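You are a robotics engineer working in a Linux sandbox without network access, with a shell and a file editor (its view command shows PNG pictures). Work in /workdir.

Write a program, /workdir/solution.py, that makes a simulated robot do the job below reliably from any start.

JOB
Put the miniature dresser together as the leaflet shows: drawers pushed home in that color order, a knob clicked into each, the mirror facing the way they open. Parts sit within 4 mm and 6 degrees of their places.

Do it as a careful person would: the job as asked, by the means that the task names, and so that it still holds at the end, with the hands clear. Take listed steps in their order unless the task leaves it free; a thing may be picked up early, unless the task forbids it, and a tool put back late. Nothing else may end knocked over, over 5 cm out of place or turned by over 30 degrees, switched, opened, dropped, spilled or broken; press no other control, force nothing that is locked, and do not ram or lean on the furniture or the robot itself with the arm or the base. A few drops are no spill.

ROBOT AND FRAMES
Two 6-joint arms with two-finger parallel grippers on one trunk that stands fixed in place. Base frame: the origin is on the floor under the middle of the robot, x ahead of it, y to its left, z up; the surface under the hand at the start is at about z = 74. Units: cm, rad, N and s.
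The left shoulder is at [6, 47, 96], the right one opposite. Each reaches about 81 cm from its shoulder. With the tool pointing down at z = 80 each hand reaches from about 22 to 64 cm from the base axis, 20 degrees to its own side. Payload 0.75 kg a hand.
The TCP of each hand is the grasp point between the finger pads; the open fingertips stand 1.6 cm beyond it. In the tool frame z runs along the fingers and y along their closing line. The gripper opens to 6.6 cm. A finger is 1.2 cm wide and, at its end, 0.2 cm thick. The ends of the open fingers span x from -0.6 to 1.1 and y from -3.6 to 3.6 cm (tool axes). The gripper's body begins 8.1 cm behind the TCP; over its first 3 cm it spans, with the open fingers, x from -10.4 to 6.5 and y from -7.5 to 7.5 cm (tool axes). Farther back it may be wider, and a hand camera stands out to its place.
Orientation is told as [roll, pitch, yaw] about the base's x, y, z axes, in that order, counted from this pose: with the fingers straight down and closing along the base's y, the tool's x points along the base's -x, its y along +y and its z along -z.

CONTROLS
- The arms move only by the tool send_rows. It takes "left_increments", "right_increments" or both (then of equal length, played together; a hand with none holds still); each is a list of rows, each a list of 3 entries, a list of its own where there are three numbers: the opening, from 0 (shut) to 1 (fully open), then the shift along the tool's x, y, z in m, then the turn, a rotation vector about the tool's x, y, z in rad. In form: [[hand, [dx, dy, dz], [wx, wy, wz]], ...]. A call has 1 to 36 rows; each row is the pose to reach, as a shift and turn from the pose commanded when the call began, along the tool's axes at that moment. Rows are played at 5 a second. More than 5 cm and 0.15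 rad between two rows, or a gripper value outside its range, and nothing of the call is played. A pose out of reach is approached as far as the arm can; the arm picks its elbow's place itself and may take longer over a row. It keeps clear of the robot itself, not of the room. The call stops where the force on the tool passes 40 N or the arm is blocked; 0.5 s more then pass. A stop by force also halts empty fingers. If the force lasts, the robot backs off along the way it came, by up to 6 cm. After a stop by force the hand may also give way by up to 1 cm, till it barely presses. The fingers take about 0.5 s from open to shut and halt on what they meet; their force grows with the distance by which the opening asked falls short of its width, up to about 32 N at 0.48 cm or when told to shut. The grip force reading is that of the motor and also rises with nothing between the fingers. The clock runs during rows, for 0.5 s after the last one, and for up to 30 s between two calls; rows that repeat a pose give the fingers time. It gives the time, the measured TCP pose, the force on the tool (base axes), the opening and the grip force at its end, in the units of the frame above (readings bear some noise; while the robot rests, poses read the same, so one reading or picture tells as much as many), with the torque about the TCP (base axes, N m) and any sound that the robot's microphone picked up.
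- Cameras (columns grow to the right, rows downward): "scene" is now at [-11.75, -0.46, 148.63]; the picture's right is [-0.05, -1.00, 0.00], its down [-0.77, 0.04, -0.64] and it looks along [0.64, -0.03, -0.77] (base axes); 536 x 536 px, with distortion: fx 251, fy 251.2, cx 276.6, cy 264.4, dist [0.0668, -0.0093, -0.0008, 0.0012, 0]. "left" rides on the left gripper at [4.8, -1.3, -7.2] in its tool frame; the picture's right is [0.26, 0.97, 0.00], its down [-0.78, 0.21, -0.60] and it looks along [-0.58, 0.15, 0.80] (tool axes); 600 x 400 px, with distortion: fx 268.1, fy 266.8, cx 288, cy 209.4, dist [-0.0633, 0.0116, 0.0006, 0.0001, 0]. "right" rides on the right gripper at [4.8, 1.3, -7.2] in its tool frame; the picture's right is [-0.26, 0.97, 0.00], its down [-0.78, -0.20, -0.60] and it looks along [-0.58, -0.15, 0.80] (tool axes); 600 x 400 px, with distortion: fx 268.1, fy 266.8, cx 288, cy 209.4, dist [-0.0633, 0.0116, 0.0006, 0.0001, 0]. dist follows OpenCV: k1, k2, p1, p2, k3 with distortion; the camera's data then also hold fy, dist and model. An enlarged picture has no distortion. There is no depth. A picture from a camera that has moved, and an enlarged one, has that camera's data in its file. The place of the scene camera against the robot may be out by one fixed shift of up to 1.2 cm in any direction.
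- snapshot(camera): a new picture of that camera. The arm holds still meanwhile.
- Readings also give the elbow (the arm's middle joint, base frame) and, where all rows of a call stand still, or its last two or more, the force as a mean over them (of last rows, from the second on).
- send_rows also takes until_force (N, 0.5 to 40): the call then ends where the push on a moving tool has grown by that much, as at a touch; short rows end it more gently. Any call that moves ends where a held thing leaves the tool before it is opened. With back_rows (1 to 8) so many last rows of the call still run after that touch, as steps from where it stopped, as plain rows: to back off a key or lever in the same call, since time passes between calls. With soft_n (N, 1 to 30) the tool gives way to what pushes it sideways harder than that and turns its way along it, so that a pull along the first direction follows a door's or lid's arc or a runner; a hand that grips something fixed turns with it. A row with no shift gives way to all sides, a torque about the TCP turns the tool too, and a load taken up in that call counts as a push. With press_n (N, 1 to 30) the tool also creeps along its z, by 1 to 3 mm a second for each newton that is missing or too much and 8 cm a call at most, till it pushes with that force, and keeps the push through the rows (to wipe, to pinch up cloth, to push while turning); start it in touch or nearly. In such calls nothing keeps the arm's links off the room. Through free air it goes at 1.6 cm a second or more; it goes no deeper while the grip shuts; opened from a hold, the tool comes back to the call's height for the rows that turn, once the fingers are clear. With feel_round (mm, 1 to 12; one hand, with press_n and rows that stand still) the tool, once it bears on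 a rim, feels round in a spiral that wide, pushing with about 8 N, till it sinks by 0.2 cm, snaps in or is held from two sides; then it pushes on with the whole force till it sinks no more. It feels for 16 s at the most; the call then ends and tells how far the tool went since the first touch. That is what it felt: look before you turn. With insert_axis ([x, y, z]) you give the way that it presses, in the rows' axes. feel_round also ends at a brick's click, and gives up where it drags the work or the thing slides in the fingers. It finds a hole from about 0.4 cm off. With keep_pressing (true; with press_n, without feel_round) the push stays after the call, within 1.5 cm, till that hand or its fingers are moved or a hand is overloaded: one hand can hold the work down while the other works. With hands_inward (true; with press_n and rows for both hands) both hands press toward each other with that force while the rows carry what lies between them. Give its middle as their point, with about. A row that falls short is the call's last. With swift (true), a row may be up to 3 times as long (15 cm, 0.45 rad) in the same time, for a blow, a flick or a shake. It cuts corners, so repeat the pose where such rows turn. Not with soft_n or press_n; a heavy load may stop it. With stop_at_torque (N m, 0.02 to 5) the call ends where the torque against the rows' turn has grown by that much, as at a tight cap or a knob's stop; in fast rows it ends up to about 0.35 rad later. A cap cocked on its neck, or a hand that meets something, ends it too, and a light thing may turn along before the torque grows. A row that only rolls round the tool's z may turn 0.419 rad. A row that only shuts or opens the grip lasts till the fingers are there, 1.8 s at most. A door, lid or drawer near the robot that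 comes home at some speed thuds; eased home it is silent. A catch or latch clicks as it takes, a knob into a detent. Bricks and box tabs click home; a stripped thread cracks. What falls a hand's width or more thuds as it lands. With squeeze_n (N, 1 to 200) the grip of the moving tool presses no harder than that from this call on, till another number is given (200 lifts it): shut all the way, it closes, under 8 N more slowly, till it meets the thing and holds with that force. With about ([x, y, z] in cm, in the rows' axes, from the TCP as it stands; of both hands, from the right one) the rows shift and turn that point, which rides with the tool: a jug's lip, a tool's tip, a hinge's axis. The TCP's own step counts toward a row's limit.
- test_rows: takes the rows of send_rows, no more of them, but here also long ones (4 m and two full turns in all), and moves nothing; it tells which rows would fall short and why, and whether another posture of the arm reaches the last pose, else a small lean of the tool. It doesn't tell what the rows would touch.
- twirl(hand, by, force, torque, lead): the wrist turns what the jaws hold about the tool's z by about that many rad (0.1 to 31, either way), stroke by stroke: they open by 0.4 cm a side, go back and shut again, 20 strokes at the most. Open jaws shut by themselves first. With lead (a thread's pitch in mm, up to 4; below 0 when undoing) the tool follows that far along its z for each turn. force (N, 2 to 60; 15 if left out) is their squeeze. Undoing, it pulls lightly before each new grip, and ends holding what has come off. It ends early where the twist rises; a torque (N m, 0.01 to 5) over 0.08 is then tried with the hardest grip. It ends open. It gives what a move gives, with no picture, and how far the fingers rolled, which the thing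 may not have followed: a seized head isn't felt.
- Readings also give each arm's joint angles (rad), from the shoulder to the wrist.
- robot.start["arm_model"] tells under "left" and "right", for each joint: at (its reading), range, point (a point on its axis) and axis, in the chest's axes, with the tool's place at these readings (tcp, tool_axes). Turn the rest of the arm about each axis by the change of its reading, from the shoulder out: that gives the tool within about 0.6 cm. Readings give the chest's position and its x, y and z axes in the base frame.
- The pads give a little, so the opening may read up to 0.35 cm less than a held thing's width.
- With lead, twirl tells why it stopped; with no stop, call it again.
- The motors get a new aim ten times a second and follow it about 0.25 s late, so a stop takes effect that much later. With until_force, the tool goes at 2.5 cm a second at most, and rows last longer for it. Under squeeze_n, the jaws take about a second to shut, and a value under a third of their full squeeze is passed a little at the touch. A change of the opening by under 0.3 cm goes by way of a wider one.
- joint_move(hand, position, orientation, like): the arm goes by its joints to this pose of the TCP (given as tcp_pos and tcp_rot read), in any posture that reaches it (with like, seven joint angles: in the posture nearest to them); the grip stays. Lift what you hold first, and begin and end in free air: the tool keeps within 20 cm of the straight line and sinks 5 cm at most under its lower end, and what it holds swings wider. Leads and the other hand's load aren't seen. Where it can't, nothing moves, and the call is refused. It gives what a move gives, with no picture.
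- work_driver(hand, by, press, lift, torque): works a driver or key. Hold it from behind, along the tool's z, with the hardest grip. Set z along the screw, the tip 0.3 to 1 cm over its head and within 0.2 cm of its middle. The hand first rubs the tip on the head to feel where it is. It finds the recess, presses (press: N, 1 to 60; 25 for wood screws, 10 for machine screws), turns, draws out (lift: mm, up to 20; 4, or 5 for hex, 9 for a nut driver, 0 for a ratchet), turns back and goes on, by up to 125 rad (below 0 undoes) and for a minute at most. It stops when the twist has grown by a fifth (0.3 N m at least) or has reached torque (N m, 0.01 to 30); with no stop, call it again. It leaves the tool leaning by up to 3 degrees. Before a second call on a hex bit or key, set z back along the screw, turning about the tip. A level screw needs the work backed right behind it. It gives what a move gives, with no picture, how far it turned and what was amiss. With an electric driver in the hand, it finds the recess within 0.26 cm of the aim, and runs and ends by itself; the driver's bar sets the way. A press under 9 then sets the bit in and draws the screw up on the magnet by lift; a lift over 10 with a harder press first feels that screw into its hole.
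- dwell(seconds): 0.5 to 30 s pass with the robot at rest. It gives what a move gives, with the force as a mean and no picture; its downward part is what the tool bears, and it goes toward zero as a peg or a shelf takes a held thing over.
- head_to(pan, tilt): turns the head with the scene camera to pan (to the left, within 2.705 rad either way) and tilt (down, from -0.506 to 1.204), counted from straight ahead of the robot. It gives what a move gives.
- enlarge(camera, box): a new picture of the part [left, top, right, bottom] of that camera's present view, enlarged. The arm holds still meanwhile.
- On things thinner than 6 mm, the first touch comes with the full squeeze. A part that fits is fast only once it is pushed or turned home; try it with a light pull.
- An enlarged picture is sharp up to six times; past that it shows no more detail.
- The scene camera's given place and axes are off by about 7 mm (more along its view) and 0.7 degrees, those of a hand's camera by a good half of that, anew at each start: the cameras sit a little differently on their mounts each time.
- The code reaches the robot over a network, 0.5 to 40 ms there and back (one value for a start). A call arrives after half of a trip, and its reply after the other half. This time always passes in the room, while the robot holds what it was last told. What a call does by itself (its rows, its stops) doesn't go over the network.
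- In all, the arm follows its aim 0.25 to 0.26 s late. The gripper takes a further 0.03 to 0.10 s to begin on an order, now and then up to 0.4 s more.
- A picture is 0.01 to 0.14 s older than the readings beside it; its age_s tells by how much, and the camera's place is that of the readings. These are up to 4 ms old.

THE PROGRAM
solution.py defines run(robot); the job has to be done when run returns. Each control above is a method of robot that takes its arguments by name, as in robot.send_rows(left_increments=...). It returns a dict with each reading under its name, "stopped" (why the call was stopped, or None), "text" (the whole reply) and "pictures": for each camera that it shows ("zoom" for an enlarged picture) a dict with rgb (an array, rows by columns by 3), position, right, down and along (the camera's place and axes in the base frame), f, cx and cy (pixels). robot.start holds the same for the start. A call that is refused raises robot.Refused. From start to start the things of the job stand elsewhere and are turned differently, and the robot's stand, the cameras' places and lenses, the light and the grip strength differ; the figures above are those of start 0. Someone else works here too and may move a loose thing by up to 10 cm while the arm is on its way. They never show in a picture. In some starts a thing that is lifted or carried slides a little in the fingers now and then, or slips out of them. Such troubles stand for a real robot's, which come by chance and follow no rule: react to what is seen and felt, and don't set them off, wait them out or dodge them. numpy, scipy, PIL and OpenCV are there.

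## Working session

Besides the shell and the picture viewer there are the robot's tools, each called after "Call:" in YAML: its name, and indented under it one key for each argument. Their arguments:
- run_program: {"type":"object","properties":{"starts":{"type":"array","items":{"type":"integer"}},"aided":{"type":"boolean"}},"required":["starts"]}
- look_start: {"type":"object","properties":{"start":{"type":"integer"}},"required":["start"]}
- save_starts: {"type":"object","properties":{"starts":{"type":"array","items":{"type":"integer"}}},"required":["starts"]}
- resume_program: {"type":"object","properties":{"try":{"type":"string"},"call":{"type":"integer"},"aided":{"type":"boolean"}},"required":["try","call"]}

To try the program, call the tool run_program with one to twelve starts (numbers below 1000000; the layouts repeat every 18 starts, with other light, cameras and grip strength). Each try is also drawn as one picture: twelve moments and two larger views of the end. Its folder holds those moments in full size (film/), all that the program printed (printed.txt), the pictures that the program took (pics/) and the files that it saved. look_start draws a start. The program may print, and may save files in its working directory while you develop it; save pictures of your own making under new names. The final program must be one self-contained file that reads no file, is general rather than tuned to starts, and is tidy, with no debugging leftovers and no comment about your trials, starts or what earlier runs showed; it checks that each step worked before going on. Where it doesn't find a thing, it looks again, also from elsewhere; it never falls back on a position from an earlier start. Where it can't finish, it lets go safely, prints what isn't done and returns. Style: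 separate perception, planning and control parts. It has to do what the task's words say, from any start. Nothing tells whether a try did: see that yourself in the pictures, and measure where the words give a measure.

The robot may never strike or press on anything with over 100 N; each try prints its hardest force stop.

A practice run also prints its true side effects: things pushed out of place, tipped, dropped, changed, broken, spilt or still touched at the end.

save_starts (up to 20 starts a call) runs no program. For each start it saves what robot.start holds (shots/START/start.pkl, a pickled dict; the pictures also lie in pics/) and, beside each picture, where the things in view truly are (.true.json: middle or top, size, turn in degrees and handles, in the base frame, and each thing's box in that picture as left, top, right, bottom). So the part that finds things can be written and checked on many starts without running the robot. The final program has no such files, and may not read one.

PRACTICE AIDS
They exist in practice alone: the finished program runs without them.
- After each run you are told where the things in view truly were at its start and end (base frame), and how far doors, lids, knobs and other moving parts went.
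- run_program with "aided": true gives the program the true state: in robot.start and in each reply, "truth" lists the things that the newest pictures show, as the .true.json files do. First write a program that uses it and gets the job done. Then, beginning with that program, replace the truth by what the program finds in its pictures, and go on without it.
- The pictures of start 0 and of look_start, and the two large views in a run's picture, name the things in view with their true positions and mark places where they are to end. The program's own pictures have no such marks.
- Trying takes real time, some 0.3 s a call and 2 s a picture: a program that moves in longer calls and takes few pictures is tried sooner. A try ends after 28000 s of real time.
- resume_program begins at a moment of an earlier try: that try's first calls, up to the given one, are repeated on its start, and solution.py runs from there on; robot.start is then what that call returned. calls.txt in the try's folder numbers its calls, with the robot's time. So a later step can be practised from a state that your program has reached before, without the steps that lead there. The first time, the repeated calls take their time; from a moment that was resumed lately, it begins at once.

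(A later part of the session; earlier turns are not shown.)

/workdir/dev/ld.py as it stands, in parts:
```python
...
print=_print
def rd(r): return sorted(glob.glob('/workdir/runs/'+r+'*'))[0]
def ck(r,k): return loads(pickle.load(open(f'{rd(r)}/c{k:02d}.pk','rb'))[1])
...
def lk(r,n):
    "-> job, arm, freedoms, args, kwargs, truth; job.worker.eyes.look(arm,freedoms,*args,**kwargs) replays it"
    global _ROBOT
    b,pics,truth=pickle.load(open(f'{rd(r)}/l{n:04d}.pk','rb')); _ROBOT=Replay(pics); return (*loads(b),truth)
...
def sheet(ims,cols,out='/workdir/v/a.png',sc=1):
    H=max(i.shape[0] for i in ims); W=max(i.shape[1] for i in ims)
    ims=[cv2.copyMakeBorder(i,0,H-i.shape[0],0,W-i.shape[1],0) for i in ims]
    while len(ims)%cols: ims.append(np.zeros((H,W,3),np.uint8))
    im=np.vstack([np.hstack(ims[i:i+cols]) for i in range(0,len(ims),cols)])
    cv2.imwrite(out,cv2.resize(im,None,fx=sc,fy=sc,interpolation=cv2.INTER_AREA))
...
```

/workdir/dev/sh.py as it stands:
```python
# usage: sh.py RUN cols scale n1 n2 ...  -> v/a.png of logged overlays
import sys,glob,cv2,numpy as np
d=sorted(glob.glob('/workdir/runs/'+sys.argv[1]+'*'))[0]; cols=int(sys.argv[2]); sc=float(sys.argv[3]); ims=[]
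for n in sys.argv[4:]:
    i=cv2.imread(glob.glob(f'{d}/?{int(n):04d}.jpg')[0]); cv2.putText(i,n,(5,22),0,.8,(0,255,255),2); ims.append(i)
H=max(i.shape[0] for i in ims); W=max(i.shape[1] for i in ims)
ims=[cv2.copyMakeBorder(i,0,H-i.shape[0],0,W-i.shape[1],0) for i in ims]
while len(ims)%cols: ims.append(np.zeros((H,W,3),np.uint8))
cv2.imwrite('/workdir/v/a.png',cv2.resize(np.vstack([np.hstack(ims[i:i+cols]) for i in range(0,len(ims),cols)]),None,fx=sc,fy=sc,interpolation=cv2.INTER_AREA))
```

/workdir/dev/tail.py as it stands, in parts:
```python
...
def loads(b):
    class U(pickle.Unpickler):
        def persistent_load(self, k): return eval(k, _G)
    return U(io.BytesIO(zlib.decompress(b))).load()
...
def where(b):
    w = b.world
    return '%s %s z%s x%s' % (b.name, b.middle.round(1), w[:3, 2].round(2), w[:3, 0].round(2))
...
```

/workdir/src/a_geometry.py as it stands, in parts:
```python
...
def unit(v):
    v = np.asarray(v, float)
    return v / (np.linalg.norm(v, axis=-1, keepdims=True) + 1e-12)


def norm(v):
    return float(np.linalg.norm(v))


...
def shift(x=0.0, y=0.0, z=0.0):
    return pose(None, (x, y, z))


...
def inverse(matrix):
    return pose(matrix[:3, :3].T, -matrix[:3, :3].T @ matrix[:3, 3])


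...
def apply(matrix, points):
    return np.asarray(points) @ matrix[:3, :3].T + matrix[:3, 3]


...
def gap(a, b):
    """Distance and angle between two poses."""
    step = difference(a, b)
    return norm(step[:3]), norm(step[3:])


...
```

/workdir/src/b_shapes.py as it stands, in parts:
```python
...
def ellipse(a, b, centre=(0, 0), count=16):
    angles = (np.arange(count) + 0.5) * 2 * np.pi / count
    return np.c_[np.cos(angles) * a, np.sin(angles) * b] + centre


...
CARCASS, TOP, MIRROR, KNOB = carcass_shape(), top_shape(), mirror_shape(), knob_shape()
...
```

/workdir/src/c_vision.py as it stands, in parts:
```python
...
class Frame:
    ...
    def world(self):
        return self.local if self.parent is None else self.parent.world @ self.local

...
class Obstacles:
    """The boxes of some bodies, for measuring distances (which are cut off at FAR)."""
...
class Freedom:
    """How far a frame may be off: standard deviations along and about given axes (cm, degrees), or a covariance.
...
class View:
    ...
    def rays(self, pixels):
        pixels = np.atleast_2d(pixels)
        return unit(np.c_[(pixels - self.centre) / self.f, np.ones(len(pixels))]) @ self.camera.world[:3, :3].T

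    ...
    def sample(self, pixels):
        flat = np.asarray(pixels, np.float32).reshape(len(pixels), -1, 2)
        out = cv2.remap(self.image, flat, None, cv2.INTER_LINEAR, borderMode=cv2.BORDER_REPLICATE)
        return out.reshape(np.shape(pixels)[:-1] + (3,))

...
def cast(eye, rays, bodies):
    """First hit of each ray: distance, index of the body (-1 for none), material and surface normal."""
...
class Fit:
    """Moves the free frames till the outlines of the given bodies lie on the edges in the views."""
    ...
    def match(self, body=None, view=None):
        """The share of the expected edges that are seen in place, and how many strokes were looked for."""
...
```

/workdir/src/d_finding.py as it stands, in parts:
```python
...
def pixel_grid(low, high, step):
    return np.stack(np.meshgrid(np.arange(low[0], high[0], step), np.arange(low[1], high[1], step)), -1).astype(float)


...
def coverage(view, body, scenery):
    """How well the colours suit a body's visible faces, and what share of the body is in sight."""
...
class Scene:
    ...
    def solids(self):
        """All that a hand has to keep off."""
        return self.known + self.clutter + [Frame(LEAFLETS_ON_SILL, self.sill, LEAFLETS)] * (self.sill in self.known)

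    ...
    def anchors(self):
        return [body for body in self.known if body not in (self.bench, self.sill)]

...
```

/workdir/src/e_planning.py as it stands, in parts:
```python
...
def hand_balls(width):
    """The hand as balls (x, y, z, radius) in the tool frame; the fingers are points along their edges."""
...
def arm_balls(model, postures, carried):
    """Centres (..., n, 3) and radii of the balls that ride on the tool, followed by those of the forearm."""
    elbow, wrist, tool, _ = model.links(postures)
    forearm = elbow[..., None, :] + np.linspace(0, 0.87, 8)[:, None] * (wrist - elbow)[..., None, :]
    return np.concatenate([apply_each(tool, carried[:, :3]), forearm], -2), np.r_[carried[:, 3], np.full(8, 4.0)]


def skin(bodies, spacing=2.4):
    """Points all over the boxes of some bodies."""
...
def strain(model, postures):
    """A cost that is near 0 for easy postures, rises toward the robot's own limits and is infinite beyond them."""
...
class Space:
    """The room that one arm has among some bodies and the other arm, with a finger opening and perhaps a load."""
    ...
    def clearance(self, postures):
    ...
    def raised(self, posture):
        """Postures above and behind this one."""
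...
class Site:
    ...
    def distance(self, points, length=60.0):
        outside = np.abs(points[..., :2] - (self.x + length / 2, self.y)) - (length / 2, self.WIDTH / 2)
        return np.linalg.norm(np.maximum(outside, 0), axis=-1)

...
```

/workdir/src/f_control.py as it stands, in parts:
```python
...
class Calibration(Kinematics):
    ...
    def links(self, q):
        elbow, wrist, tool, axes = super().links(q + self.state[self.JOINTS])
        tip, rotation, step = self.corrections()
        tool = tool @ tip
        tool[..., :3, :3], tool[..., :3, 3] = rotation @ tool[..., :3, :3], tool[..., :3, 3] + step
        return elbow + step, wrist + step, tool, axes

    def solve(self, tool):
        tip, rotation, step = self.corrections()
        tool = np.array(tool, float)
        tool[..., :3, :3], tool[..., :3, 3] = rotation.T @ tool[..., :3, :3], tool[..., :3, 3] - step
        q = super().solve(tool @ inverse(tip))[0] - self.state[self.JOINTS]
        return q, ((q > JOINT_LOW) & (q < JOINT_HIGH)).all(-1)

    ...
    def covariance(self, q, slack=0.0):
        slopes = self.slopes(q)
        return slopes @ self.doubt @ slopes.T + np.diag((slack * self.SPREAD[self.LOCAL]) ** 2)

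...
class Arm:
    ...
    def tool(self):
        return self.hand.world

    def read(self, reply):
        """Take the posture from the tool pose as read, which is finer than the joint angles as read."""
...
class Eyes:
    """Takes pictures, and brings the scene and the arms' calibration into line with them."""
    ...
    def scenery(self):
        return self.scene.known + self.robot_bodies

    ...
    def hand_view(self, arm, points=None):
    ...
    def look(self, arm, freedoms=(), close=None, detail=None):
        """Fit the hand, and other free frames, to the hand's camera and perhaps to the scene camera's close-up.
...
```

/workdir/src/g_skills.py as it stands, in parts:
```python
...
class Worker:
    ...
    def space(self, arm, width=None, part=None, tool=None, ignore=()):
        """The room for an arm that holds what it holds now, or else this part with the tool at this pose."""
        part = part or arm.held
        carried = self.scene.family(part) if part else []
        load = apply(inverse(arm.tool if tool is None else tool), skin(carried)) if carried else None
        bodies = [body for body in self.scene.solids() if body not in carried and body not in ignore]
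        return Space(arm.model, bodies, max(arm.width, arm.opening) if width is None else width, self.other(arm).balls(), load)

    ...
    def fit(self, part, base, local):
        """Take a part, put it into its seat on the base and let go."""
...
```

View /workdir/v/a.png

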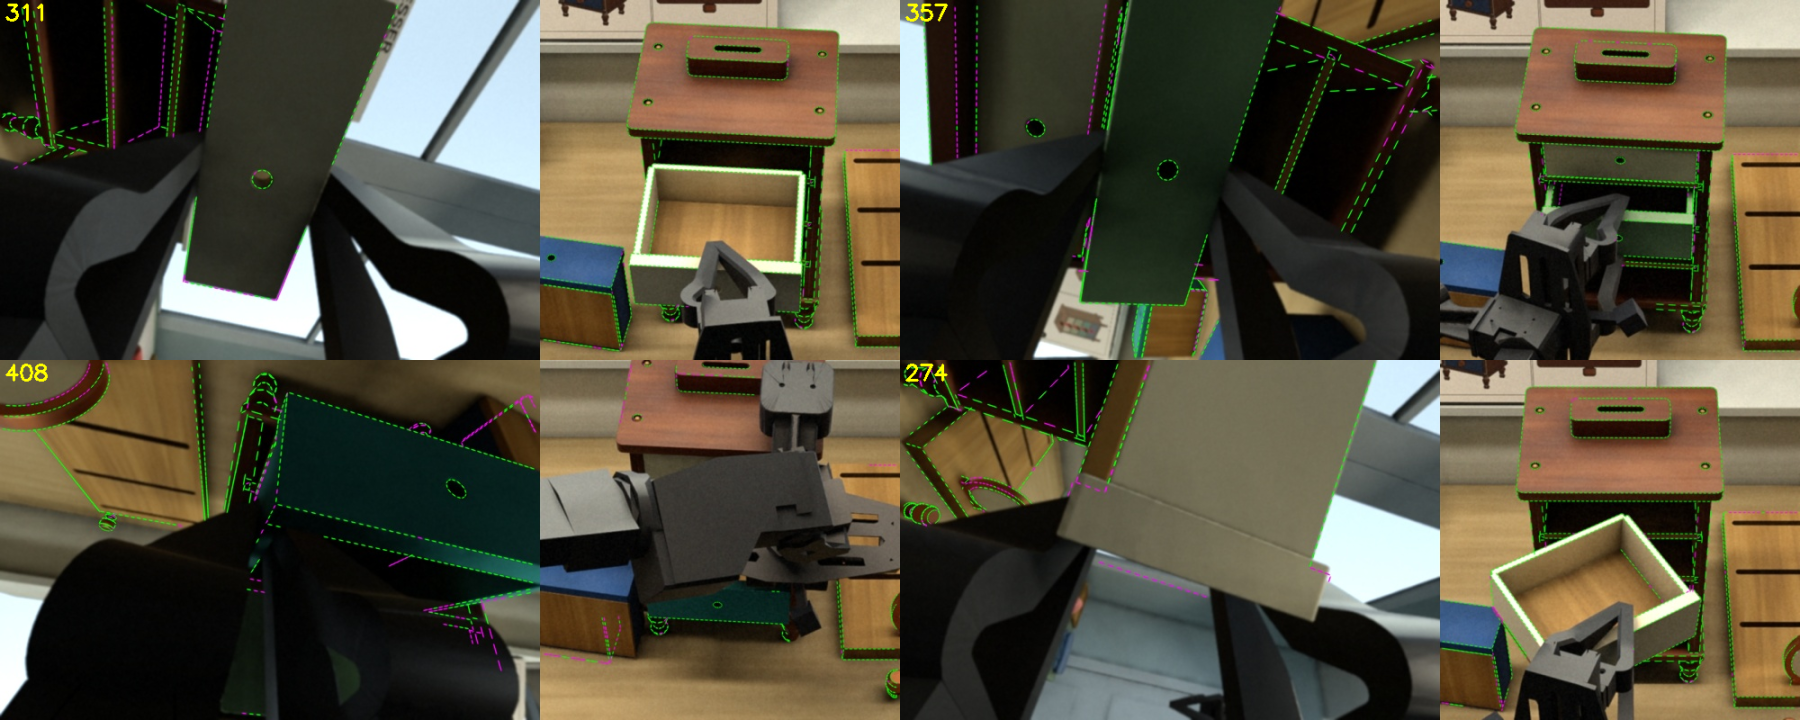

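```bash
cd /workdir; awk '/#411 /{f=1} /#43[0-9] /{f=0} f' runs/027_start44/trace.txt | cut -c1-200 | grep -v "no free"; cat > dev/t72.py <<'EOF'
exec(open('/workdir/dev/ld.py').read())
np.set_printoptions(precision=2,suppress=True,linewidth=200)
servo,log=pickle.load(open(rd('027_start44')+'/log.pkl','rb'))
for n,name,k,r in log:
    if 410<=n<=437 and 'left_tcp_pos' in r: print(n,name,r['left_tcp_pos'],r['left_ft_force'],r.get('heard'),[(t['centre']) for t in r.get('truth') or () if 'blue' in t['name']])
job=ck('027_start44',50); W=job.worker; arm=W.arms[0]; S=job.scene
sp=W.space(arm); print('q',arm.q,'strain',strain(arm.model,arm.q),'clear',sp.clearance(arm.q[None]))
for b in S.solids():
    c=Space(arm.model,[b],arm.width,None,sp.carried[len(hand_balls(1)):,:3]).clearance(arm.q[None])[0]
    if c<3: print(b.name,c)
for q in sp.raised(arm.q): print(q,strain(arm.model,q),sp.clearance(q[None]),arm.model.tool(q)[:3,3])
EOF
python dev/t72.py; python dev/sh.py 027_start44 3 0.8 407 413 440
```

```text
   #411 survey missing [] moved [] 3.5s
   plan teal left last=True from [50. 25. 79.] along [ 0.75  0.44 -0.5 ] to [39.  1. 86.] along [ 0.5   0.01 -0.87] cam [-0.87 -0.01 -0.5 ] 2.5s
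   #413 look l 0.92/154 hand 0.04 0.2 | teal q0.90 0.03 0.2  1.3s 
   #416 fingers (0,) -> 0.32
== 9 fit the teal drawer  #417 t=659 real=1098 c50
== 9 fit the teal drawer  #420 t=666 real=1111 c51
== 9 fit the teal drawer  #422 t=672 real=1125 c52
== 9 fit the teal drawer  #424 t=679 real=1140 c53
== 9 fit the teal drawer  #426 t=686 real=1157 c54
== 9 fit the teal drawer  #428 t=693 real=1173 c55
412 send_rows [46.09, 25.52, 82.03] [-4.1, 5.9, 4.5] None [[38.6, 11.4, 78.4]]
414 send_rows [49.95, 27.95, 80.32] [-4.3, 6.6, 11.3] None [[39.9, 12.2, 79.8]]
415 send_rows [49.99, 27.97, 80.32] [-2.5, 5.1, 11.3] None [[39.9, 12.2, 79.9]]
416 send_rows [50.0, 27.97, 80.32] [-3.1, 6.2, 9.2] None [[39.9, 12.2, 79.9]]
417 send_rows [49.96, 27.97, 83.2] [5.1, -4.1, -8.2] None [[36.7, 11.9, 78.8]]
418 send_rows [50.01, 27.93, 83.27] [5.9, -6.7, -6.4] None [[36.7, 11.9, 78.8]]
419 joint_move [50.0, 27.93, 83.27] [6.1, -7.4, -7.4] None [[36.7, 11.9, 78.8]]
420 joint_move [50.0, 27.94, 83.28] [5.4, -6.8, -6.7] None [[36.7, 11.9, 78.8]]
421 joint_move [49.99, 27.95, 83.35] [3.8, -4.8, -6.0] None [[36.7, 11.9, 78.8]]
422 joint_move [49.99, 27.96, 83.36] [4.8, -4.5, -6.9] None [[36.7, 11.9, 78.8]]
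423 joint_move [49.99, 27.99, 83.39] [3.5, -3.8, -4.6] None [[36.7, 12.0, 78.8]]
424 joint_move [50.0, 27.99, 83.4] [3.1, -3.4, -4.8] None [[36.7, 12.0, 78.8]]
425 joint_move [49.99, 27.99, 83.47] [2.8, -2.8, -4.3] None [[36.7, 12.0, 78.8]]
426 joint_move [49.99, 27.99, 83.47] [2.3, -2.4, -4.2] None [[36.7, 12.0, 78.8]]
427 joint_move [50.0, 27.99, 83.54] [1.2, -2.3, -3.3] None [[36.7, 12.0, 78.8]]
428 joint_move [50.0, 27.99, 83.54] [1.9, -2.5, -4.1] None [[36.7, 12.0, 78.8]]
429 joint_move [50.0, 28.0, 83.59] [2.6, -2.6, -4.1] None [[36.7, 11.9, 78.8]]
430 joint_move [50.02, 28.0, 83.59] [2.4, -2.4, -3.1] None [[36.7, 11.9, 78.8]]
431 joint_move [50.02, 27.99, 83.64] [1.7, -1.2, -3.0] None [[36.7, 11.9, 78.8]]
432 joint_move [50.02, 27.99, 83.64] [2.7, -1.6, -3.0] None [[36.7, 11.9, 78.8]]
433 send_rows [34.2, 40.03, 107.9] [-0.6, -0.9, -4.9] None [[35.2, 14.5, 76.0]]
434 send_rows [26.03, 40.96, 110.0] [0.8, -0.8, -4.1] None [[35.2, 14.5, 76.0]]
q [-0.78  0.65  1.83  1.39  1.07  0.79] strain 0.0886949825239826 clear [1.04]
bench 2.634403675686528
teal -0.4480074976289625
blue 1.162364550419304
clutter 1.0440491734804773
clutter 2.3350032686894977
[-0.78  0.52  1.84  1.33  1.1   0.93] 0.0798810184660445 [1.15] [50.61 25.87 88.03]
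[-0.78  0.41  1.82  1.26  1.13  1.08] 0.07026706050918995 [3.8] [50.61 25.87 93.03]
[-0.78  0.31  1.75  1.18  1.19  1.25] 0.05564049351312045 [3.8] [50.61 25.87 99.03]
[-0.91  0.55  1.88  1.28  1.16  0.83] 0.09311832991959851 [1.12] [46.11 23.16 85.93]
[-1.04  0.48  1.89  1.17  1.27  0.87] 0.09702525536866938 [3.8] [41.61 20.46 88.84]
[-0.82  0.32  1.98  1.27  1.14  0.99] 0.127633312528732 [3.8] [46.99 27.58 93.03]
[-0.86  0.06  2.03  1.16  1.24  1.2 ] 0.1577064844232566 [3.8] [ 43.38  29.29 101.03]
[-0.91 -0.15  1.99  1.08  1.39  1.42] 0.14871673432540414 [3.8] [ 39.76  31.   109.03]
```

View /workdir/runs/027_start44/film.png

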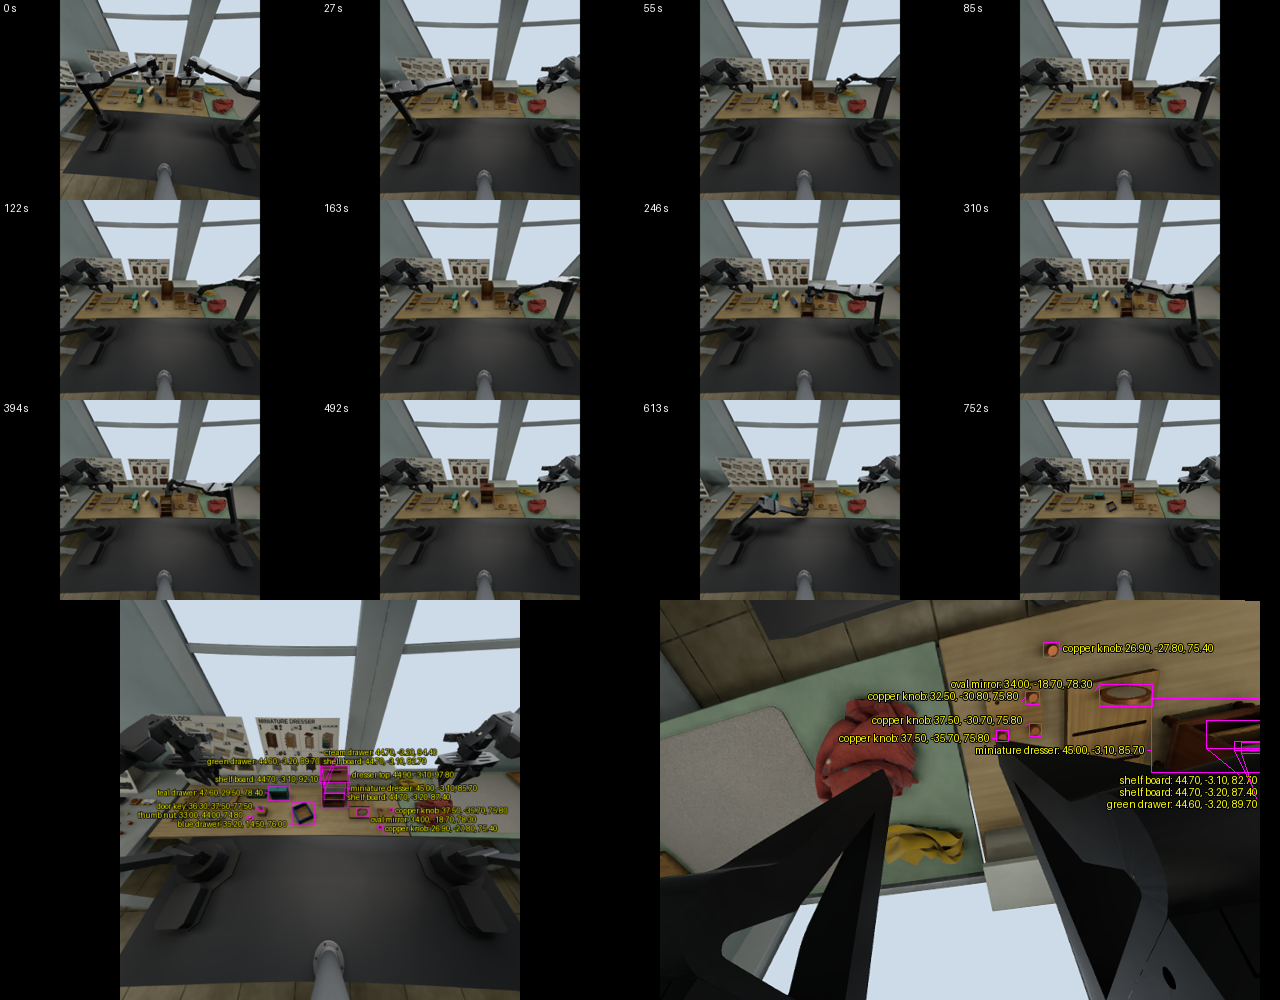

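```bash
cd /workdir; cat >> dev/t72.py <<'EOF'
print('----')
tool=shift(z=-2.95)@arm.tool
blue=S.drawers[3]; print(where(blue))
P=skin([blue],.5); L=apply(inverse(tool),P)
q=arm.model.solve(tool)[0]; c,r=arm_balls(arm.model,q,hand_balls(2.2)); d=Obstacles([blue]).distance(c)-r
for k in np.argsort(d)[:4]: print(d[k],apply(inverse(tool),c[k]),r[k])
for back in (4.5,3,1.5,0):
    L=apply(inverse(tool@shift(z=-back)),P); L=L[np.argsort(np.hypot(L[:,1],np.maximum(np.abs(L[:,0]+4)-6,0)))[:400]]
    print(back,L[:3], L.min(0),L.max(0))
print('wrist',arm.model.links(q)[1],'elbow',arm.model.links(q)[0])
EOF
python dev/t72.py | sed -n '/----/,$p'; python dev/sh.py 027_start44 2 0.9 413 ; cp runs/027_start44/s0411.jpg /tmp/s.jpg; ls runs/027_start44/film | head -20
```

```text
----
blue [39.5 10.5 78.5] z[ 0.61 -0.8  -0.  ] x[-0.8  -0.61 -0.  ]
1.159264788407552 [ -8.6   1.2 -11.8] 2.5
1.163516353027238 [ -5.5   1.2 -12.5] 2.5
1.391572055837841 [ -8.6   1.2 -14.2] 2.5
1.892925540580232 [ -1.5   2.  -10. ] 2.3
4.5 [[-10.22   4.61  -4.2 ]
 [ -9.78   4.62  -4.44]
 [ -9.35   4.64  -4.68]] [-12.47   4.57 -12.74] [-3.67  5.37 -3.45]
3 [[-10.22   4.61  -5.7 ]
 [ -9.78   4.62  -5.94]
 [ -9.35   4.64  -6.18]] [-12.47   4.57 -14.24] [-3.67  5.37 -4.95]
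1.5 [[-10.22   4.61  -7.2 ]
 [ -9.78   4.62  -7.44]
 [ -9.35   4.64  -7.68]] [-12.47   4.57 -15.74] [-3.67  5.37 -6.45]
0 [[-10.22   4.61  -8.7 ]
 [ -9.78   4.62  -8.94]
 [ -9.35   4.64  -9.18]] [-12.47   4.57 -17.24] [-3.67  5.37 -7.95]
wrist [35.49 16.87 89.76] elbow [ 23.66  28.81 114.6 ]
00_0s.png
01_27s.png
02_55s.png
03_85s.png
04_122s.png
05_163s.png
06_246s.png
07_310s.png
08_394s.png
09_492s.png
10_613s.png
11_752s.png
```

```bash
cd /workdir; cat > dev/t73.py <<'EOF'
exec(open('/workdir/dev/ld.py').read())
np.set_printoptions(precision=2,suppress=True,linewidth=200)
servo,log=pickle.load(open(rd('027_start44')+'/log.pkl','rb'))
job=ck('027_start44',50); S=job.scene
T=[r['truth'] for n,name,k,r in log if n==412][0]
for t in T:
    c=np.array(t['centre']); p=min(S.parts,key=lambda p:norm(p.middle-c)); print(t['name'],c,t['yaw'],p.name,p.middle-c)
s=[x for x in servo if x[0]==414][0]; print(s[2],s[5])
arm=job.worker.arms[0]
for a in s[4]: print(arm.model.tool(a)[:3,3])
s=[x for x in servo if x[0]==412][0]
for a in s[4][-8:]: print(arm.model.tool(a)[:3,3], Space(arm.model,[S.drawers[3]],2.2).clearance(a[None]))
EOF
python dev/t73.py; python - <<'EOF'
import cv2,glob,numpy as np
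fs=sorted(glob.glob('/workdir/runs/027_start44/pics/*'))
print(len(fs),fs[-6:])
EOF
```

```text
miniature dresser [45.  -3.1 85.7] -89.0 carcass [ 0.81 -1.04 -0.02]
shelf board [44.7 -3.1 82.7] 91.0 shelf [ 0.93 -1.04  0.1 ]
shelf board [44.7 -3.2 87.4] -89.0 shelf [ 0.93 -0.94  0.1 ]
shelf board [44.7 -3.1 92.1] -89.0 shelf [ 0.93 -1.04  0.1 ]
dresser top [44.9 -3.1 97.8] -89.0 top [ 0.91 -1.03 -0.02]
oval mirror [ 34.  -18.7  78.3] -90.0 mirror [ 0.85 -0.99 -0.02]
blue drawer [38.6 11.4 78.4] -142.0 blue [ 0.92 -0.94  0.05]
teal drawer [47.2 31.2 78.4] 120.0 teal [ 0.99 -1.01  2.83]
green drawer [44.6 -3.2 89.7] -90.0 green [ 1.03 -0.94 -0.02]
cream drawer [44.7 -3.2 94.4] -89.0 cream [ 0.93 -0.94 -0.02]
copper knob [ 37.5 -30.7  75.8] 123.0 knob [ 0.7  -0.96 -0.01]
copper knob [ 37.5 -35.7  75.8] 51.0 knob [ 0.69 -1.    0.02]
copper knob [ 32.5 -30.8  75.8] 34.0 knob [ 0.65 -0.89 -0.  ]
copper knob [ 26.9 -27.8  75.4] 47.0 knob [ 0.75 -0.89 -0.02]
door key [36.3 37.5 77.5] -90.0 teal [11.89 -7.31  3.73]
spacer sleeve [39.5 44.  75.1] -90.0 teal [  8.69 -13.81   6.13]
[-0.89  0.65  1.88  1.34  1.11  0.77] [-0.78  0.72  1.82  1.43  1.06  0.73]
[47.99 23.62 81.88]
[48.82 24.11 81.29]
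[49.65 24.59 80.71]
[50.48 25.08 80.13]
[50.48 25.08 80.13]
[46.6  27.94 92.15] [3.8]
[46.82 26.67 91.05] [3.8]
[46.93 25.39 89.9 ] [3.8]
[46.95 24.09 88.7 ] [3.29]
[46.87 22.79 87.46] [2.55]
[46.93 22.72 84.93] [1.48]
[46.88 22.76 82.4 ] [1.1]
[46.88 22.76 82.4 ] [1.1]
372 ['/workdir/runs/027_start44/pics/480_zoom.json', '/workdir/runs/027_start44/pics/480_zoom.png', '/workdir/runs/027_start44/pics/483_left.json', '/workdir/runs/027_start44/pics/483_left.png', '/workdir/runs/027_start44/pics/487_left.json', '/workdir/runs/027_start44/pics/487_left.png']
```

```bash
cd /workdir; sed -n 12,40p dev/ld.py; cat > dev/t74.py <<'EOF'
exec(open('/workdir/dev/ld.py').read())
import re
cands=[]
for r in ('027_start29','027_start39','027_start44','027_start31'):
    for f in sorted(glob.glob(rd(r)+'/l*.pk')):
        n=int(f[-7:-3]); b,pics,t=pickle.load(open(f,'rb'))
        if len(pics)<2: continue
        job,arm,fr,a,k=loads(b); E=job.worker.eyes
        p=dict(pics[1],rgb=cv2.imdecode(pics[1]['rgb'],1)); 
        L=apply(inverse(E.camera.world),apply(arm.tool,np.array([(-10.4,0,-10),(0,7.5,-10),(0,-7.5,-10),(-6,0,-16)])))
        px=L[:,:2]/L[:,2:]*p['f']+(p['cx'],p['cy'])
        if ((px>10)&(px<526)).all(): cands.append((r,n,unit(apply(inverse(arm.tool),E.camera.world[:3,3])-(0,0,-10)),p,arm.tool,E.camera.world))
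print(len(cands))
ims=[]
for d in (-Z,-X,unit((-1,0,-1)),unit((-1,1,0)),Y,unit((0,-1,-1))):
    r,n,v,p,tool,cam=max(cands,key=lambda c:c[2]@d); print(r,n,v.round(2))
    im=np.clip((p['rgb'][...,::-1]/255.)**.5*255,0,255).astype(np.uint8).copy()
    for z,col in ((-8.1,(0,0,255)),(-11.2,(0,255,0)),(-16,(255,0,0))):
        P=np.array([(-10.6,-2.6,z),(-10.6,2.6,z),(-3,2.6,z),(-1.8,7.7,z),(1.8,7.7,z),(3.2,0,z),(1.8,-7.7,z),(-1.8,-7.7,z),(-3,-2.6,z)])
        L=apply(inverse(cam)@tool,P); px=L[:,:2]/L[:,2:]*p['f']+(p['cx'],p['cy'])
        cv2.polylines(im,[px.astype(np.int32)],True,col,1,cv2.LINE_AA)
    ims.append(im)
cv2.imwrite('/workdir/v/a.png',np.vstack([np.hstack(ims[:3]),np.hstack(ims[3:])]))
EOF
python dev/t74.py
```

```text
    def snapshot(s,camera): return {'pictures':{camera:s.pics.pop(0)}}
    def enlarge(s,camera,box): return {'pictures':{'zoom':s.pics.pop(0)}}
def lk(r,n):
    "-> job, arm, freedoms, args, kwargs, truth; job.worker.eyes.look(arm,freedoms,*args,**kwargs) replays it"
    global _ROBOT
    b,pics,truth=pickle.load(open(f'{rd(r)}/l{n:04d}.pk','rb')); _ROBOT=Replay(pics); return (*loads(b),truth)
def sv(r,n):
    "-> job, view, truth"
    b,pics,truth=pickle.load(open(f'{rd(r)}/s{n:04d}.pk','rb')); job=loads(b); E=job.worker.eyes
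    return job,View(Replay(pics).pics[0],E.camera,E.palette),truth
def sheet(ims,cols,out='/workdir/v/a.png',sc=1):
    H=max(i.shape[0] for i in ims); W=max(i.shape[1] for i in ims)
    ims=[cv2.copyMakeBorder(i,0,H-i.shape[0],0,W-i.shape[1],0) for i in ims]
    while len(ims)%cols: ims.append(np.zeros((H,W,3),np.uint8))
    im=np.vstack([np.hstack(ims[i:i+cols]) for i in range(0,len(ims),cols)])
    cv2.imwrite(out,cv2.resize(im,None,fx=sc,fy=sc,interpolation=cv2.INTER_AREA))
TOPPED=CARCASS
Scene.cluttered=np.zeros(Scene.CELLS.shape[:2],bool); Scene.clutter=[]
51
027_start39 318 [-0.05 -0.02 -1.  ]
027_start44 91 [-0.89 -0.14 -0.43]
027_start44 114 [-0.67 -0.12 -0.73]
027_start39 78 [-0.83  0.17 -0.53]
027_start39 225 [-0.63  0.18 -0.75]
027_start44 375 [ 0.09 -0.77 -0.63]
```

View /workdir/v/a.png

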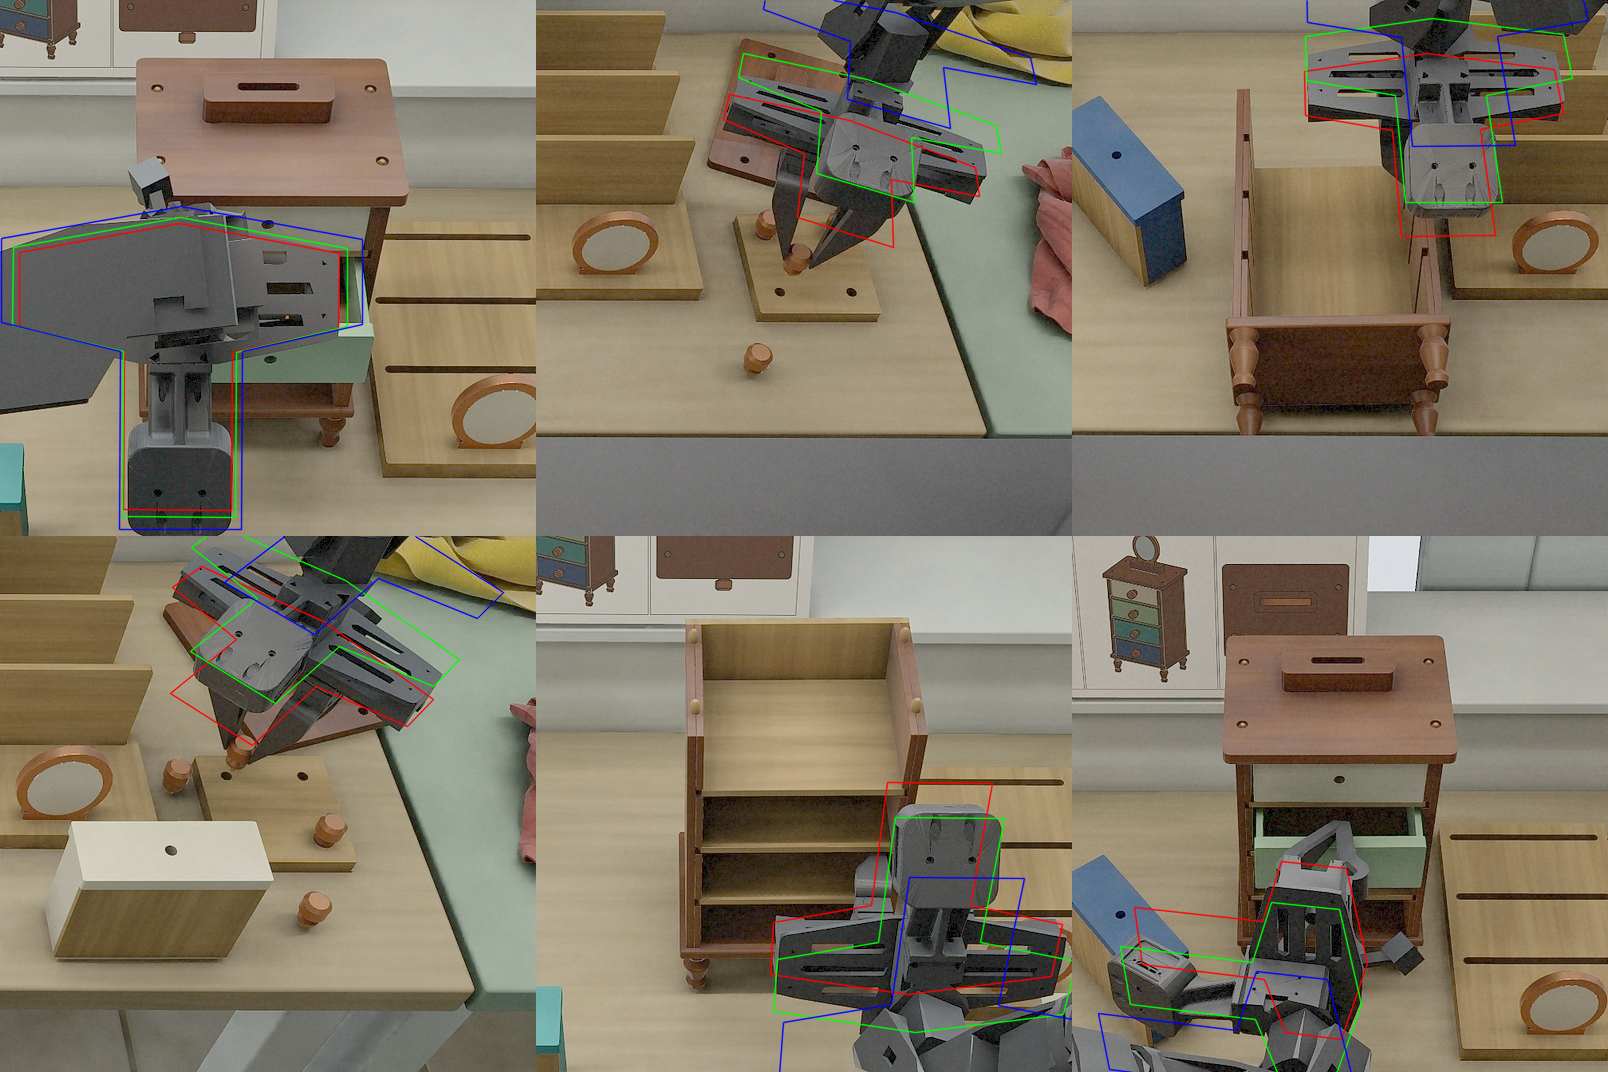

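```bash
cd /workdir; cat >> dev/t72.py <<'EOF'
print('++++')
for back in (4.5,3,1.5,0):
    t=tool@shift(z=-back); q=arm.model.solve(t)[0]; q0=q.copy(); q0[5]=0; w=arm.model.tool(q0)
    top=apply(blue.world,np.array([(x,0,z) for x in (-5.3,5.3) for z in (-2,2)])); print(back,q.round(2),apply(inverse(w),top).round(1).tolist(), 'elbow',apply(inverse(w),arm.model.links(q)[0]))
EOF
python dev/t72.py | sed -n '/++++/,$p'; cat > dev/t75.py <<'EOF'
exec(open('/workdir/dev/ld.py').read())
c=[]
for r in ('027_start29','027_start39','027_start44','027_start31'):
    for f in sorted(glob.glob(rd(r)+'/l*.pk')):
        n=int(f[-7:-3]); b,pics,t=pickle.load(open(f,'rb'))
        if len(pics)<2: continue
        job,arm,fr,a,k=loads(b); E=job.worker.eyes; p=dict(pics[1],rgb=cv2.imdecode(pics[1]['rgb'],1))
        q0=arm.q.copy(); q0[5]=0; w=arm.model.tool(q0)
        L=apply(inverse(E.camera.world),apply(w,np.array([(0,0,-12),(0,0,-21)]))); px=L[:,:2]/L[:,2:]*p['f']+(p['cx'],p['cy'])
        if ((px>40)&(px<496)).all(): c.append((r,n,unit(apply(inverse(w),E.camera.world[:3,3])-(0,0,-16)),p,w,E.camera.world))
print(len(c)); ims=[]
for d in (X,-X,Y,-Y,unit((1,1,0)),unit((-1,-1,0))):
    r,n,v,p,tool,cam=max(c,key=lambda c:c[2]@d); print(r,n,v.round(2))
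    im=np.clip((p['rgb'][...,::-1]/255.)**.5*255,0,255).astype(np.uint8).copy()
    for z,col in ((-13,(0,0,255)),(-17,(0,255,0)),(-20,(255,0,0))):
        L=apply(inverse(cam)@tool,np.insert(ellipse(4.2,4.2),2,z,1)); px=L[:,:2]/L[:,2:]*p['f']+(p['cx'],p['cy'])
        cv2.polylines(im,[px.astype(np.int32)],True,col,1,cv2.LINE_AA)
    ims.append(im)
sheet(ims,3,sc=.85)
EOF
python dev/t75.py
```

```text
++++
4.5 [-0.87  0.65  1.87  1.34  1.12  0.74] [[-6.0, 1.1, -7.7], [-8.6, 4.0, -7.3], [-10.5, -1.7, -16.9], [-13.1, 1.3, -16.5]] elbow [ 26.42   1.59 -34.12]
3 [-0.84  0.68  1.85  1.37  1.1   0.73] [[-6.0, 1.1, -9.2], [-8.6, 4.1, -8.8], [-10.5, -1.6, -18.4], [-13.1, 1.4, -18.0]] elbow [ 26.13   1.57 -34.65]
1.5 [-0.81  0.7   1.84  1.4   1.08  0.73] [[-6.0, 1.1, -10.7], [-8.6, 4.2, -10.3], [-10.5, -1.5, -19.9], [-13.1, 1.5, -19.5]] elbow [ 25.84   1.55 -35.15]
0 [-0.78  0.73  1.82  1.43  1.07  0.72] [[-6.0, 1.2, -12.2], [-8.6, 4.2, -11.8], [-10.5, -1.5, -21.4], [-13.1, 1.6, -21.0]] elbow [ 25.56   1.54 -35.63]
37
027_start31 87 [ 0.4   0.37 -0.84]
027_start39 358 [-0.23  0.1  -0.97]
027_start31 87 [ 0.4   0.37 -0.84]
027_start31 389 [-0.01 -0.22 -0.97]
027_start31 87 [ 0.4   0.37 -0.84]
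027_start31 389 [-0.01 -0.22 -0.97]
```

View /workdir/v/a.png

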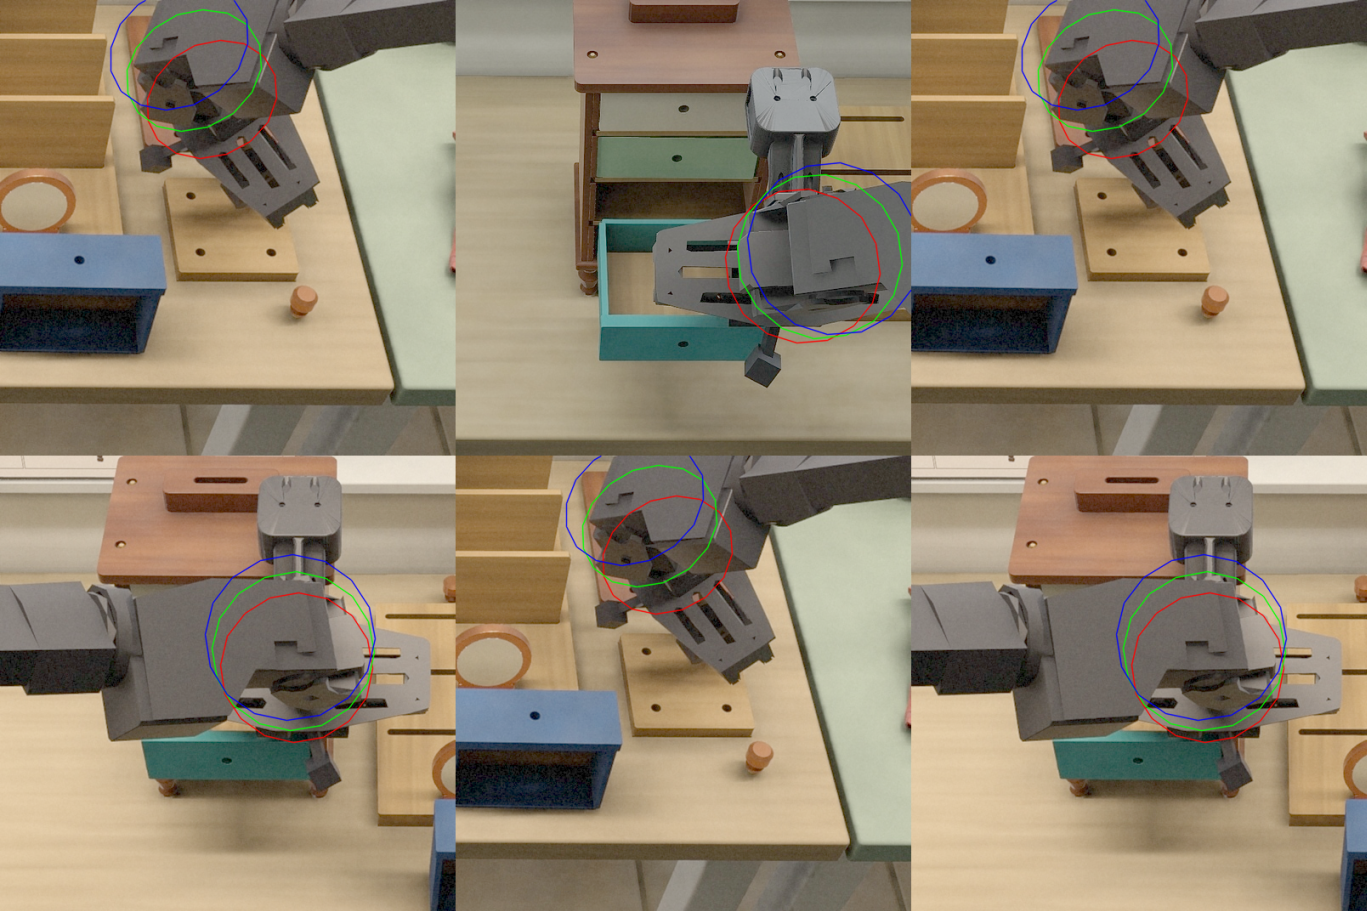

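```bash
cd /workdir; cat > dev/t76.py <<'EOF'
exec(open('/workdir/dev/ld.py').read())
np.set_printoptions(precision=2,suppress=True,linewidth=200)
mk=Eyes.marks
def marks(s,fit,fr):
    m=mk(s,fit,fr); print('   ',m,[ (f.node.name,[(round(fit.match(f.node,v)[0],2),int(fit.match(f.node,v)[1]),np.round(coverage(v,f.node,fit.scenery),2).tolist()) for v in fit.views]) for f in fr[:1]],np.round([gap(f.node.local,f.prior)[0] for f in fr],2)); return m
Eyes.marks=marks
r=sys.argv[1]
for n in map(int,sys.argv[2:]):
    job,arm,freedoms,a,k,truth=lk(r,n); print(n)
    freedoms[0].jumps=freedoms[0].jumps[:1]
    job.worker.eyes.look(arm,freedoms,*a,**k)
EOF
python dev/t76.py 027_start29 408 357 318 405; sed -n '/def match/,/^class\|^def /p' src/c_vision.py | head -30; grep -n "def lit" -A4 src/c_vision.py
```

```text
408
    [ 0.39 -0.33  1.74] [('teal', [(np.float64(0.64), 120, [0.22, 0.72]), (np.float64(0.93), 31, [0.99, 0.17])])] [0.02 0.08]
    [ 0.46 -0.3   1.73] [('teal', [(np.float64(0.66), 122, [0.22, 0.72]), (np.float64(0.92), 30, [1.0, 0.17])])] [0.04 0.11]
    [ 0.15 -0.58  1.75] [('teal', [(np.float64(0.55), 117, [0.2, 0.72]), (np.float64(0.82), 33, [0.99, 0.17])])] [1.09 0.16]
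    [ 0.46 -0.3   1.72] [('teal', [(np.float64(0.66), 121, [0.22, 0.72]), (np.float64(0.93), 30, [1.0, 0.17])])] [0.03 0.13]
357
    [1.29 0.35 1.28] [('green', [(np.float64(0.83), 118, [0.31, 0.87]), (np.float64(0.83), 84, [0.82, 0.37])])] [0.02 0.05]
    [1.2  0.36 1.26] [('green', [(np.float64(0.83), 117, [0.3, 0.87]), (np.float64(0.84), 83, [0.83, 0.37])])] [0.03 0.08]
    [1.13 0.35 1.26] [('green', [(np.float64(0.82), 118, [0.3, 0.87]), (np.float64(0.84), 83, [0.83, 0.37])])] [0.03 0.08]
    [1.35 0.36 1.33] [('green', [(np.float64(0.83), 118, [0.3, 0.87]), (np.float64(0.82), 84, [0.83, 0.37])])] [0.04 0.09]
318
    [1.02 0.76 1.24] [('cream', [(np.float64(0.66), 88, [0.64, 0.88]), (np.float64(0.92), 156, [0.69, 0.67])])] [0.01 0.15]
    [1.03 0.77 1.27] [('cream', [(np.float64(0.66), 88, [0.64, 0.88]), (np.float64(0.92), 156, [0.69, 0.67])])] [0.01 0.13]
    [1.03 0.77 1.27] [('cream', [(np.float64(0.66), 88, [0.64, 0.88]), (np.float64(0.92), 156, [0.69, 0.67])])] [0.01 0.13]
    [1.1  0.8  1.27] [('cream', [(np.float64(0.68), 87, [0.64, 0.88]), (np.float64(0.92), 156, [0.7, 0.67])])] [0.01 0.12]
405
    [1.17 0.72 1.7 ] [('teal', [(np.float64(0.73), 143, [0.8, 0.72]), (np.float64(0.99), 28, [0.95, 0.12])])] [0.01 0.05]
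    [1.19 0.74 1.74] [('teal', [(np.float64(0.74), 142, [0.8, 0.72]), (np.float64(0.99), 28, [0.95, 0.12])])] [0.01 0.07]
    [1.03 0.53 1.76] [('teal', [(np.float64(0.69), 141, [0.77, 0.75]), (np.float64(1.0), 28, [0.94, 0.12])])] [0.05 0.09]
    [1.2  0.75 1.72] [('teal', [(np.float64(0.74), 143, [0.8, 0.72]), (np.float64(0.99), 28, [0.95, 0.12])])] [0.01 0.1 ]
    def match(self, body=None, view=None):
        """The share of the expected edges that are seen in place, and how many strokes were looked for."""
        seen = total = 0.0
        for o in self.outlines:
            if body in (None, o.body) and view in (None, o.view):
                miss = o.found - ((o.view.project(apply(o.body.world, o.points))[0] - o.pixels) * o.across).sum(1)[:, None]
                seen += (np.minimum(o.strength / 0.5, 1) * np.exp(-0.5 * (miss / 1.2) ** 2)).max(1) @ (o.weight * o.lit)
                total += o.weight @ o.lit
        return seen / max(total, 1e-6), total
197:def lit(colours):
198-    """How much can be told from pixels of these colours: little where they are nearly black."""
199-    return np.clip((colours.max(-1) - 12) / 16, 0.2, 1)
200-
201-
```

```bash
cd /workdir; cat > dev/t77.py <<'EOF'
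exec(open('/workdir/dev/ld.py').read())
import re
np.set_printoptions(precision=2,suppress=True,linewidth=200)
def stats(view,body,scenery):
    grid=pixel_grid((4,4),view.size-4,10).reshape(-1,2); eye=view.camera.world[:3,3]
    d,o,m,nn=cast(eye,view.rays(grid),scenery); k=(o==scenery.index(body))&(m==body.shape.paints[0])
    if k.sum()<30: return None
    c=view.sample(grid[k,None])[:,0]; logs=np.log(c*view.palette.gain+8)
    return np.median(c,0),np.median(np.c_[logs.mean(1),logs[:,0]-logs[:,1],logs[:,1]-logs[:,2]],0),view.palette.gain,coverage(view,body,scenery)[0]
for r in sys.argv[1:]:
  for l in open(rd(r)+'/trace.txt'):
    m=re.match(r' +#(\d+) look . (\S+).*?\| (\w+) q([\d.]+)',l)
    if m and float(m[4])<.72:
        job,arm,fr,a,k,truth=lk(r,int(m[1])); E=job.worker.eyes; old=arm.palette
        v=E.hand_view(arm); 
        if arm.held is not None and arm.held.shape is KNOB: continue
        f=Fit([v],E.scene.anchors(),[Freedom(arm.hand, covariance=arm.model.covariance(arm.q), pivot=arm.tool[:3, 3]),*fr],E.scenery()).solve()
        s=stats(v,fr[0].node,E.scenery())
        if s and s[3]<.6: print(r[-2:],m[1],m[3],m[4],'kept' if old is v.palette else 'new ',*s[:3],'%.2f'%s[3],flush=True)
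EOF
python dev/t77.py 027_start29 027_start39 027_start44 026_start22 026_start24 025_start30 024_start1 024_start2 2>&1 | tail -40
```

```text
29 34 carcass 0.58 kept [16.85  5.86  2.53] [2.79 0.42 0.25] [1.16 1.18 1.23] 0.57
29 283 cream 0.70 kept [98.87 97.25 80.01] [ 5.14 -0.02  0.13] [1.69 1.76 1.88] 0.48
29 311 cream 0.70 kept [37.19 37.73 28.78] [ 4.25 -0.05  0.18] [1.74 1.79 1.91] 0.35
29 314 cream 0.70 kept [41.57 41.03 31.89] [ 4.34 -0.03  0.18] [1.74 1.79 1.91] 0.40
29 348 green 0.71 new  [14.04 22.43 13.25] [ 3.79 -0.43  0.38] [2.12 2.23 2.37] 0.26
29 354 green 0.64 new  [14.33 22.46 12.81] [ 3.87 -0.43  0.4 ] [2.34 2.48 2.68] 0.23
29 357 green 0.58 kept [19.06 28.88 17.01] [ 4.09 -0.39  0.38] [2.31 2.43 2.64] 0.31
29 408 teal 0.00 new  [ 4.32 21.78 18.84] [ 4.12 -1.3  -0.07] [3.7  3.98 4.95] 0.22
30 93 carcass 0.61 kept [52.66 25.4  15.43] [3.55 0.41 0.28] [0.86 1.   1.05] 0.54
30 287 cream 0.65 new  [77.34 68.72 54.  ] [ 4.73 -0.05  0.12] [1.37 1.63 1.82] 0.19
30 290 cream 0.61 new  [72.12 63.69 49.33] [ 4.8  -0.05  0.1 ] [1.56 1.89 2.2 ] 0.10
30 293 cream 0.63 new  [73.25 65.11 50.74] [ 4.82 -0.05  0.1 ] [1.57 1.88 2.18] 0.11
30 299 cream 0.58 kept [76.75 67.26 52.66] [ 4.82 -0.06  0.11] [1.5  1.81 2.09] 0.10
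30 302 cream 0.53 kept [86.29 74.83 57.47] [ 4.92 -0.04  0.11] [1.5  1.81 2.09] 0.19
30 307 cream 0.66 new  [100.33  86.67  67.61] [ 4.8  -0.02  0.12] [1.16 1.39 1.56] 0.27
30 312 cream 0.61 kept [83.25 70.97 53.11] [ 4.61 -0.03  0.16] [1.16 1.39 1.56] 0.44
30 327 green 0.63 new  [56.7  68.47 46.83] [ 4.35 -0.32  0.26] [1.08 1.27 1.38] 0.49
30 330 green 0.64 new  [59.59 71.84 49.59] [ 4.34 -0.31  0.27] [1.01 1.19 1.28] 0.52
30 334 green 0.65 new  [56.67 68.62 46.84] [ 4.32 -0.31  0.28] [1.04 1.22 1.31] 0.54
30 337 green 0.66 new  [55.61 66.99 45.44] [ 4.31 -0.31  0.28] [1.05 1.23 1.33] 0.53
```

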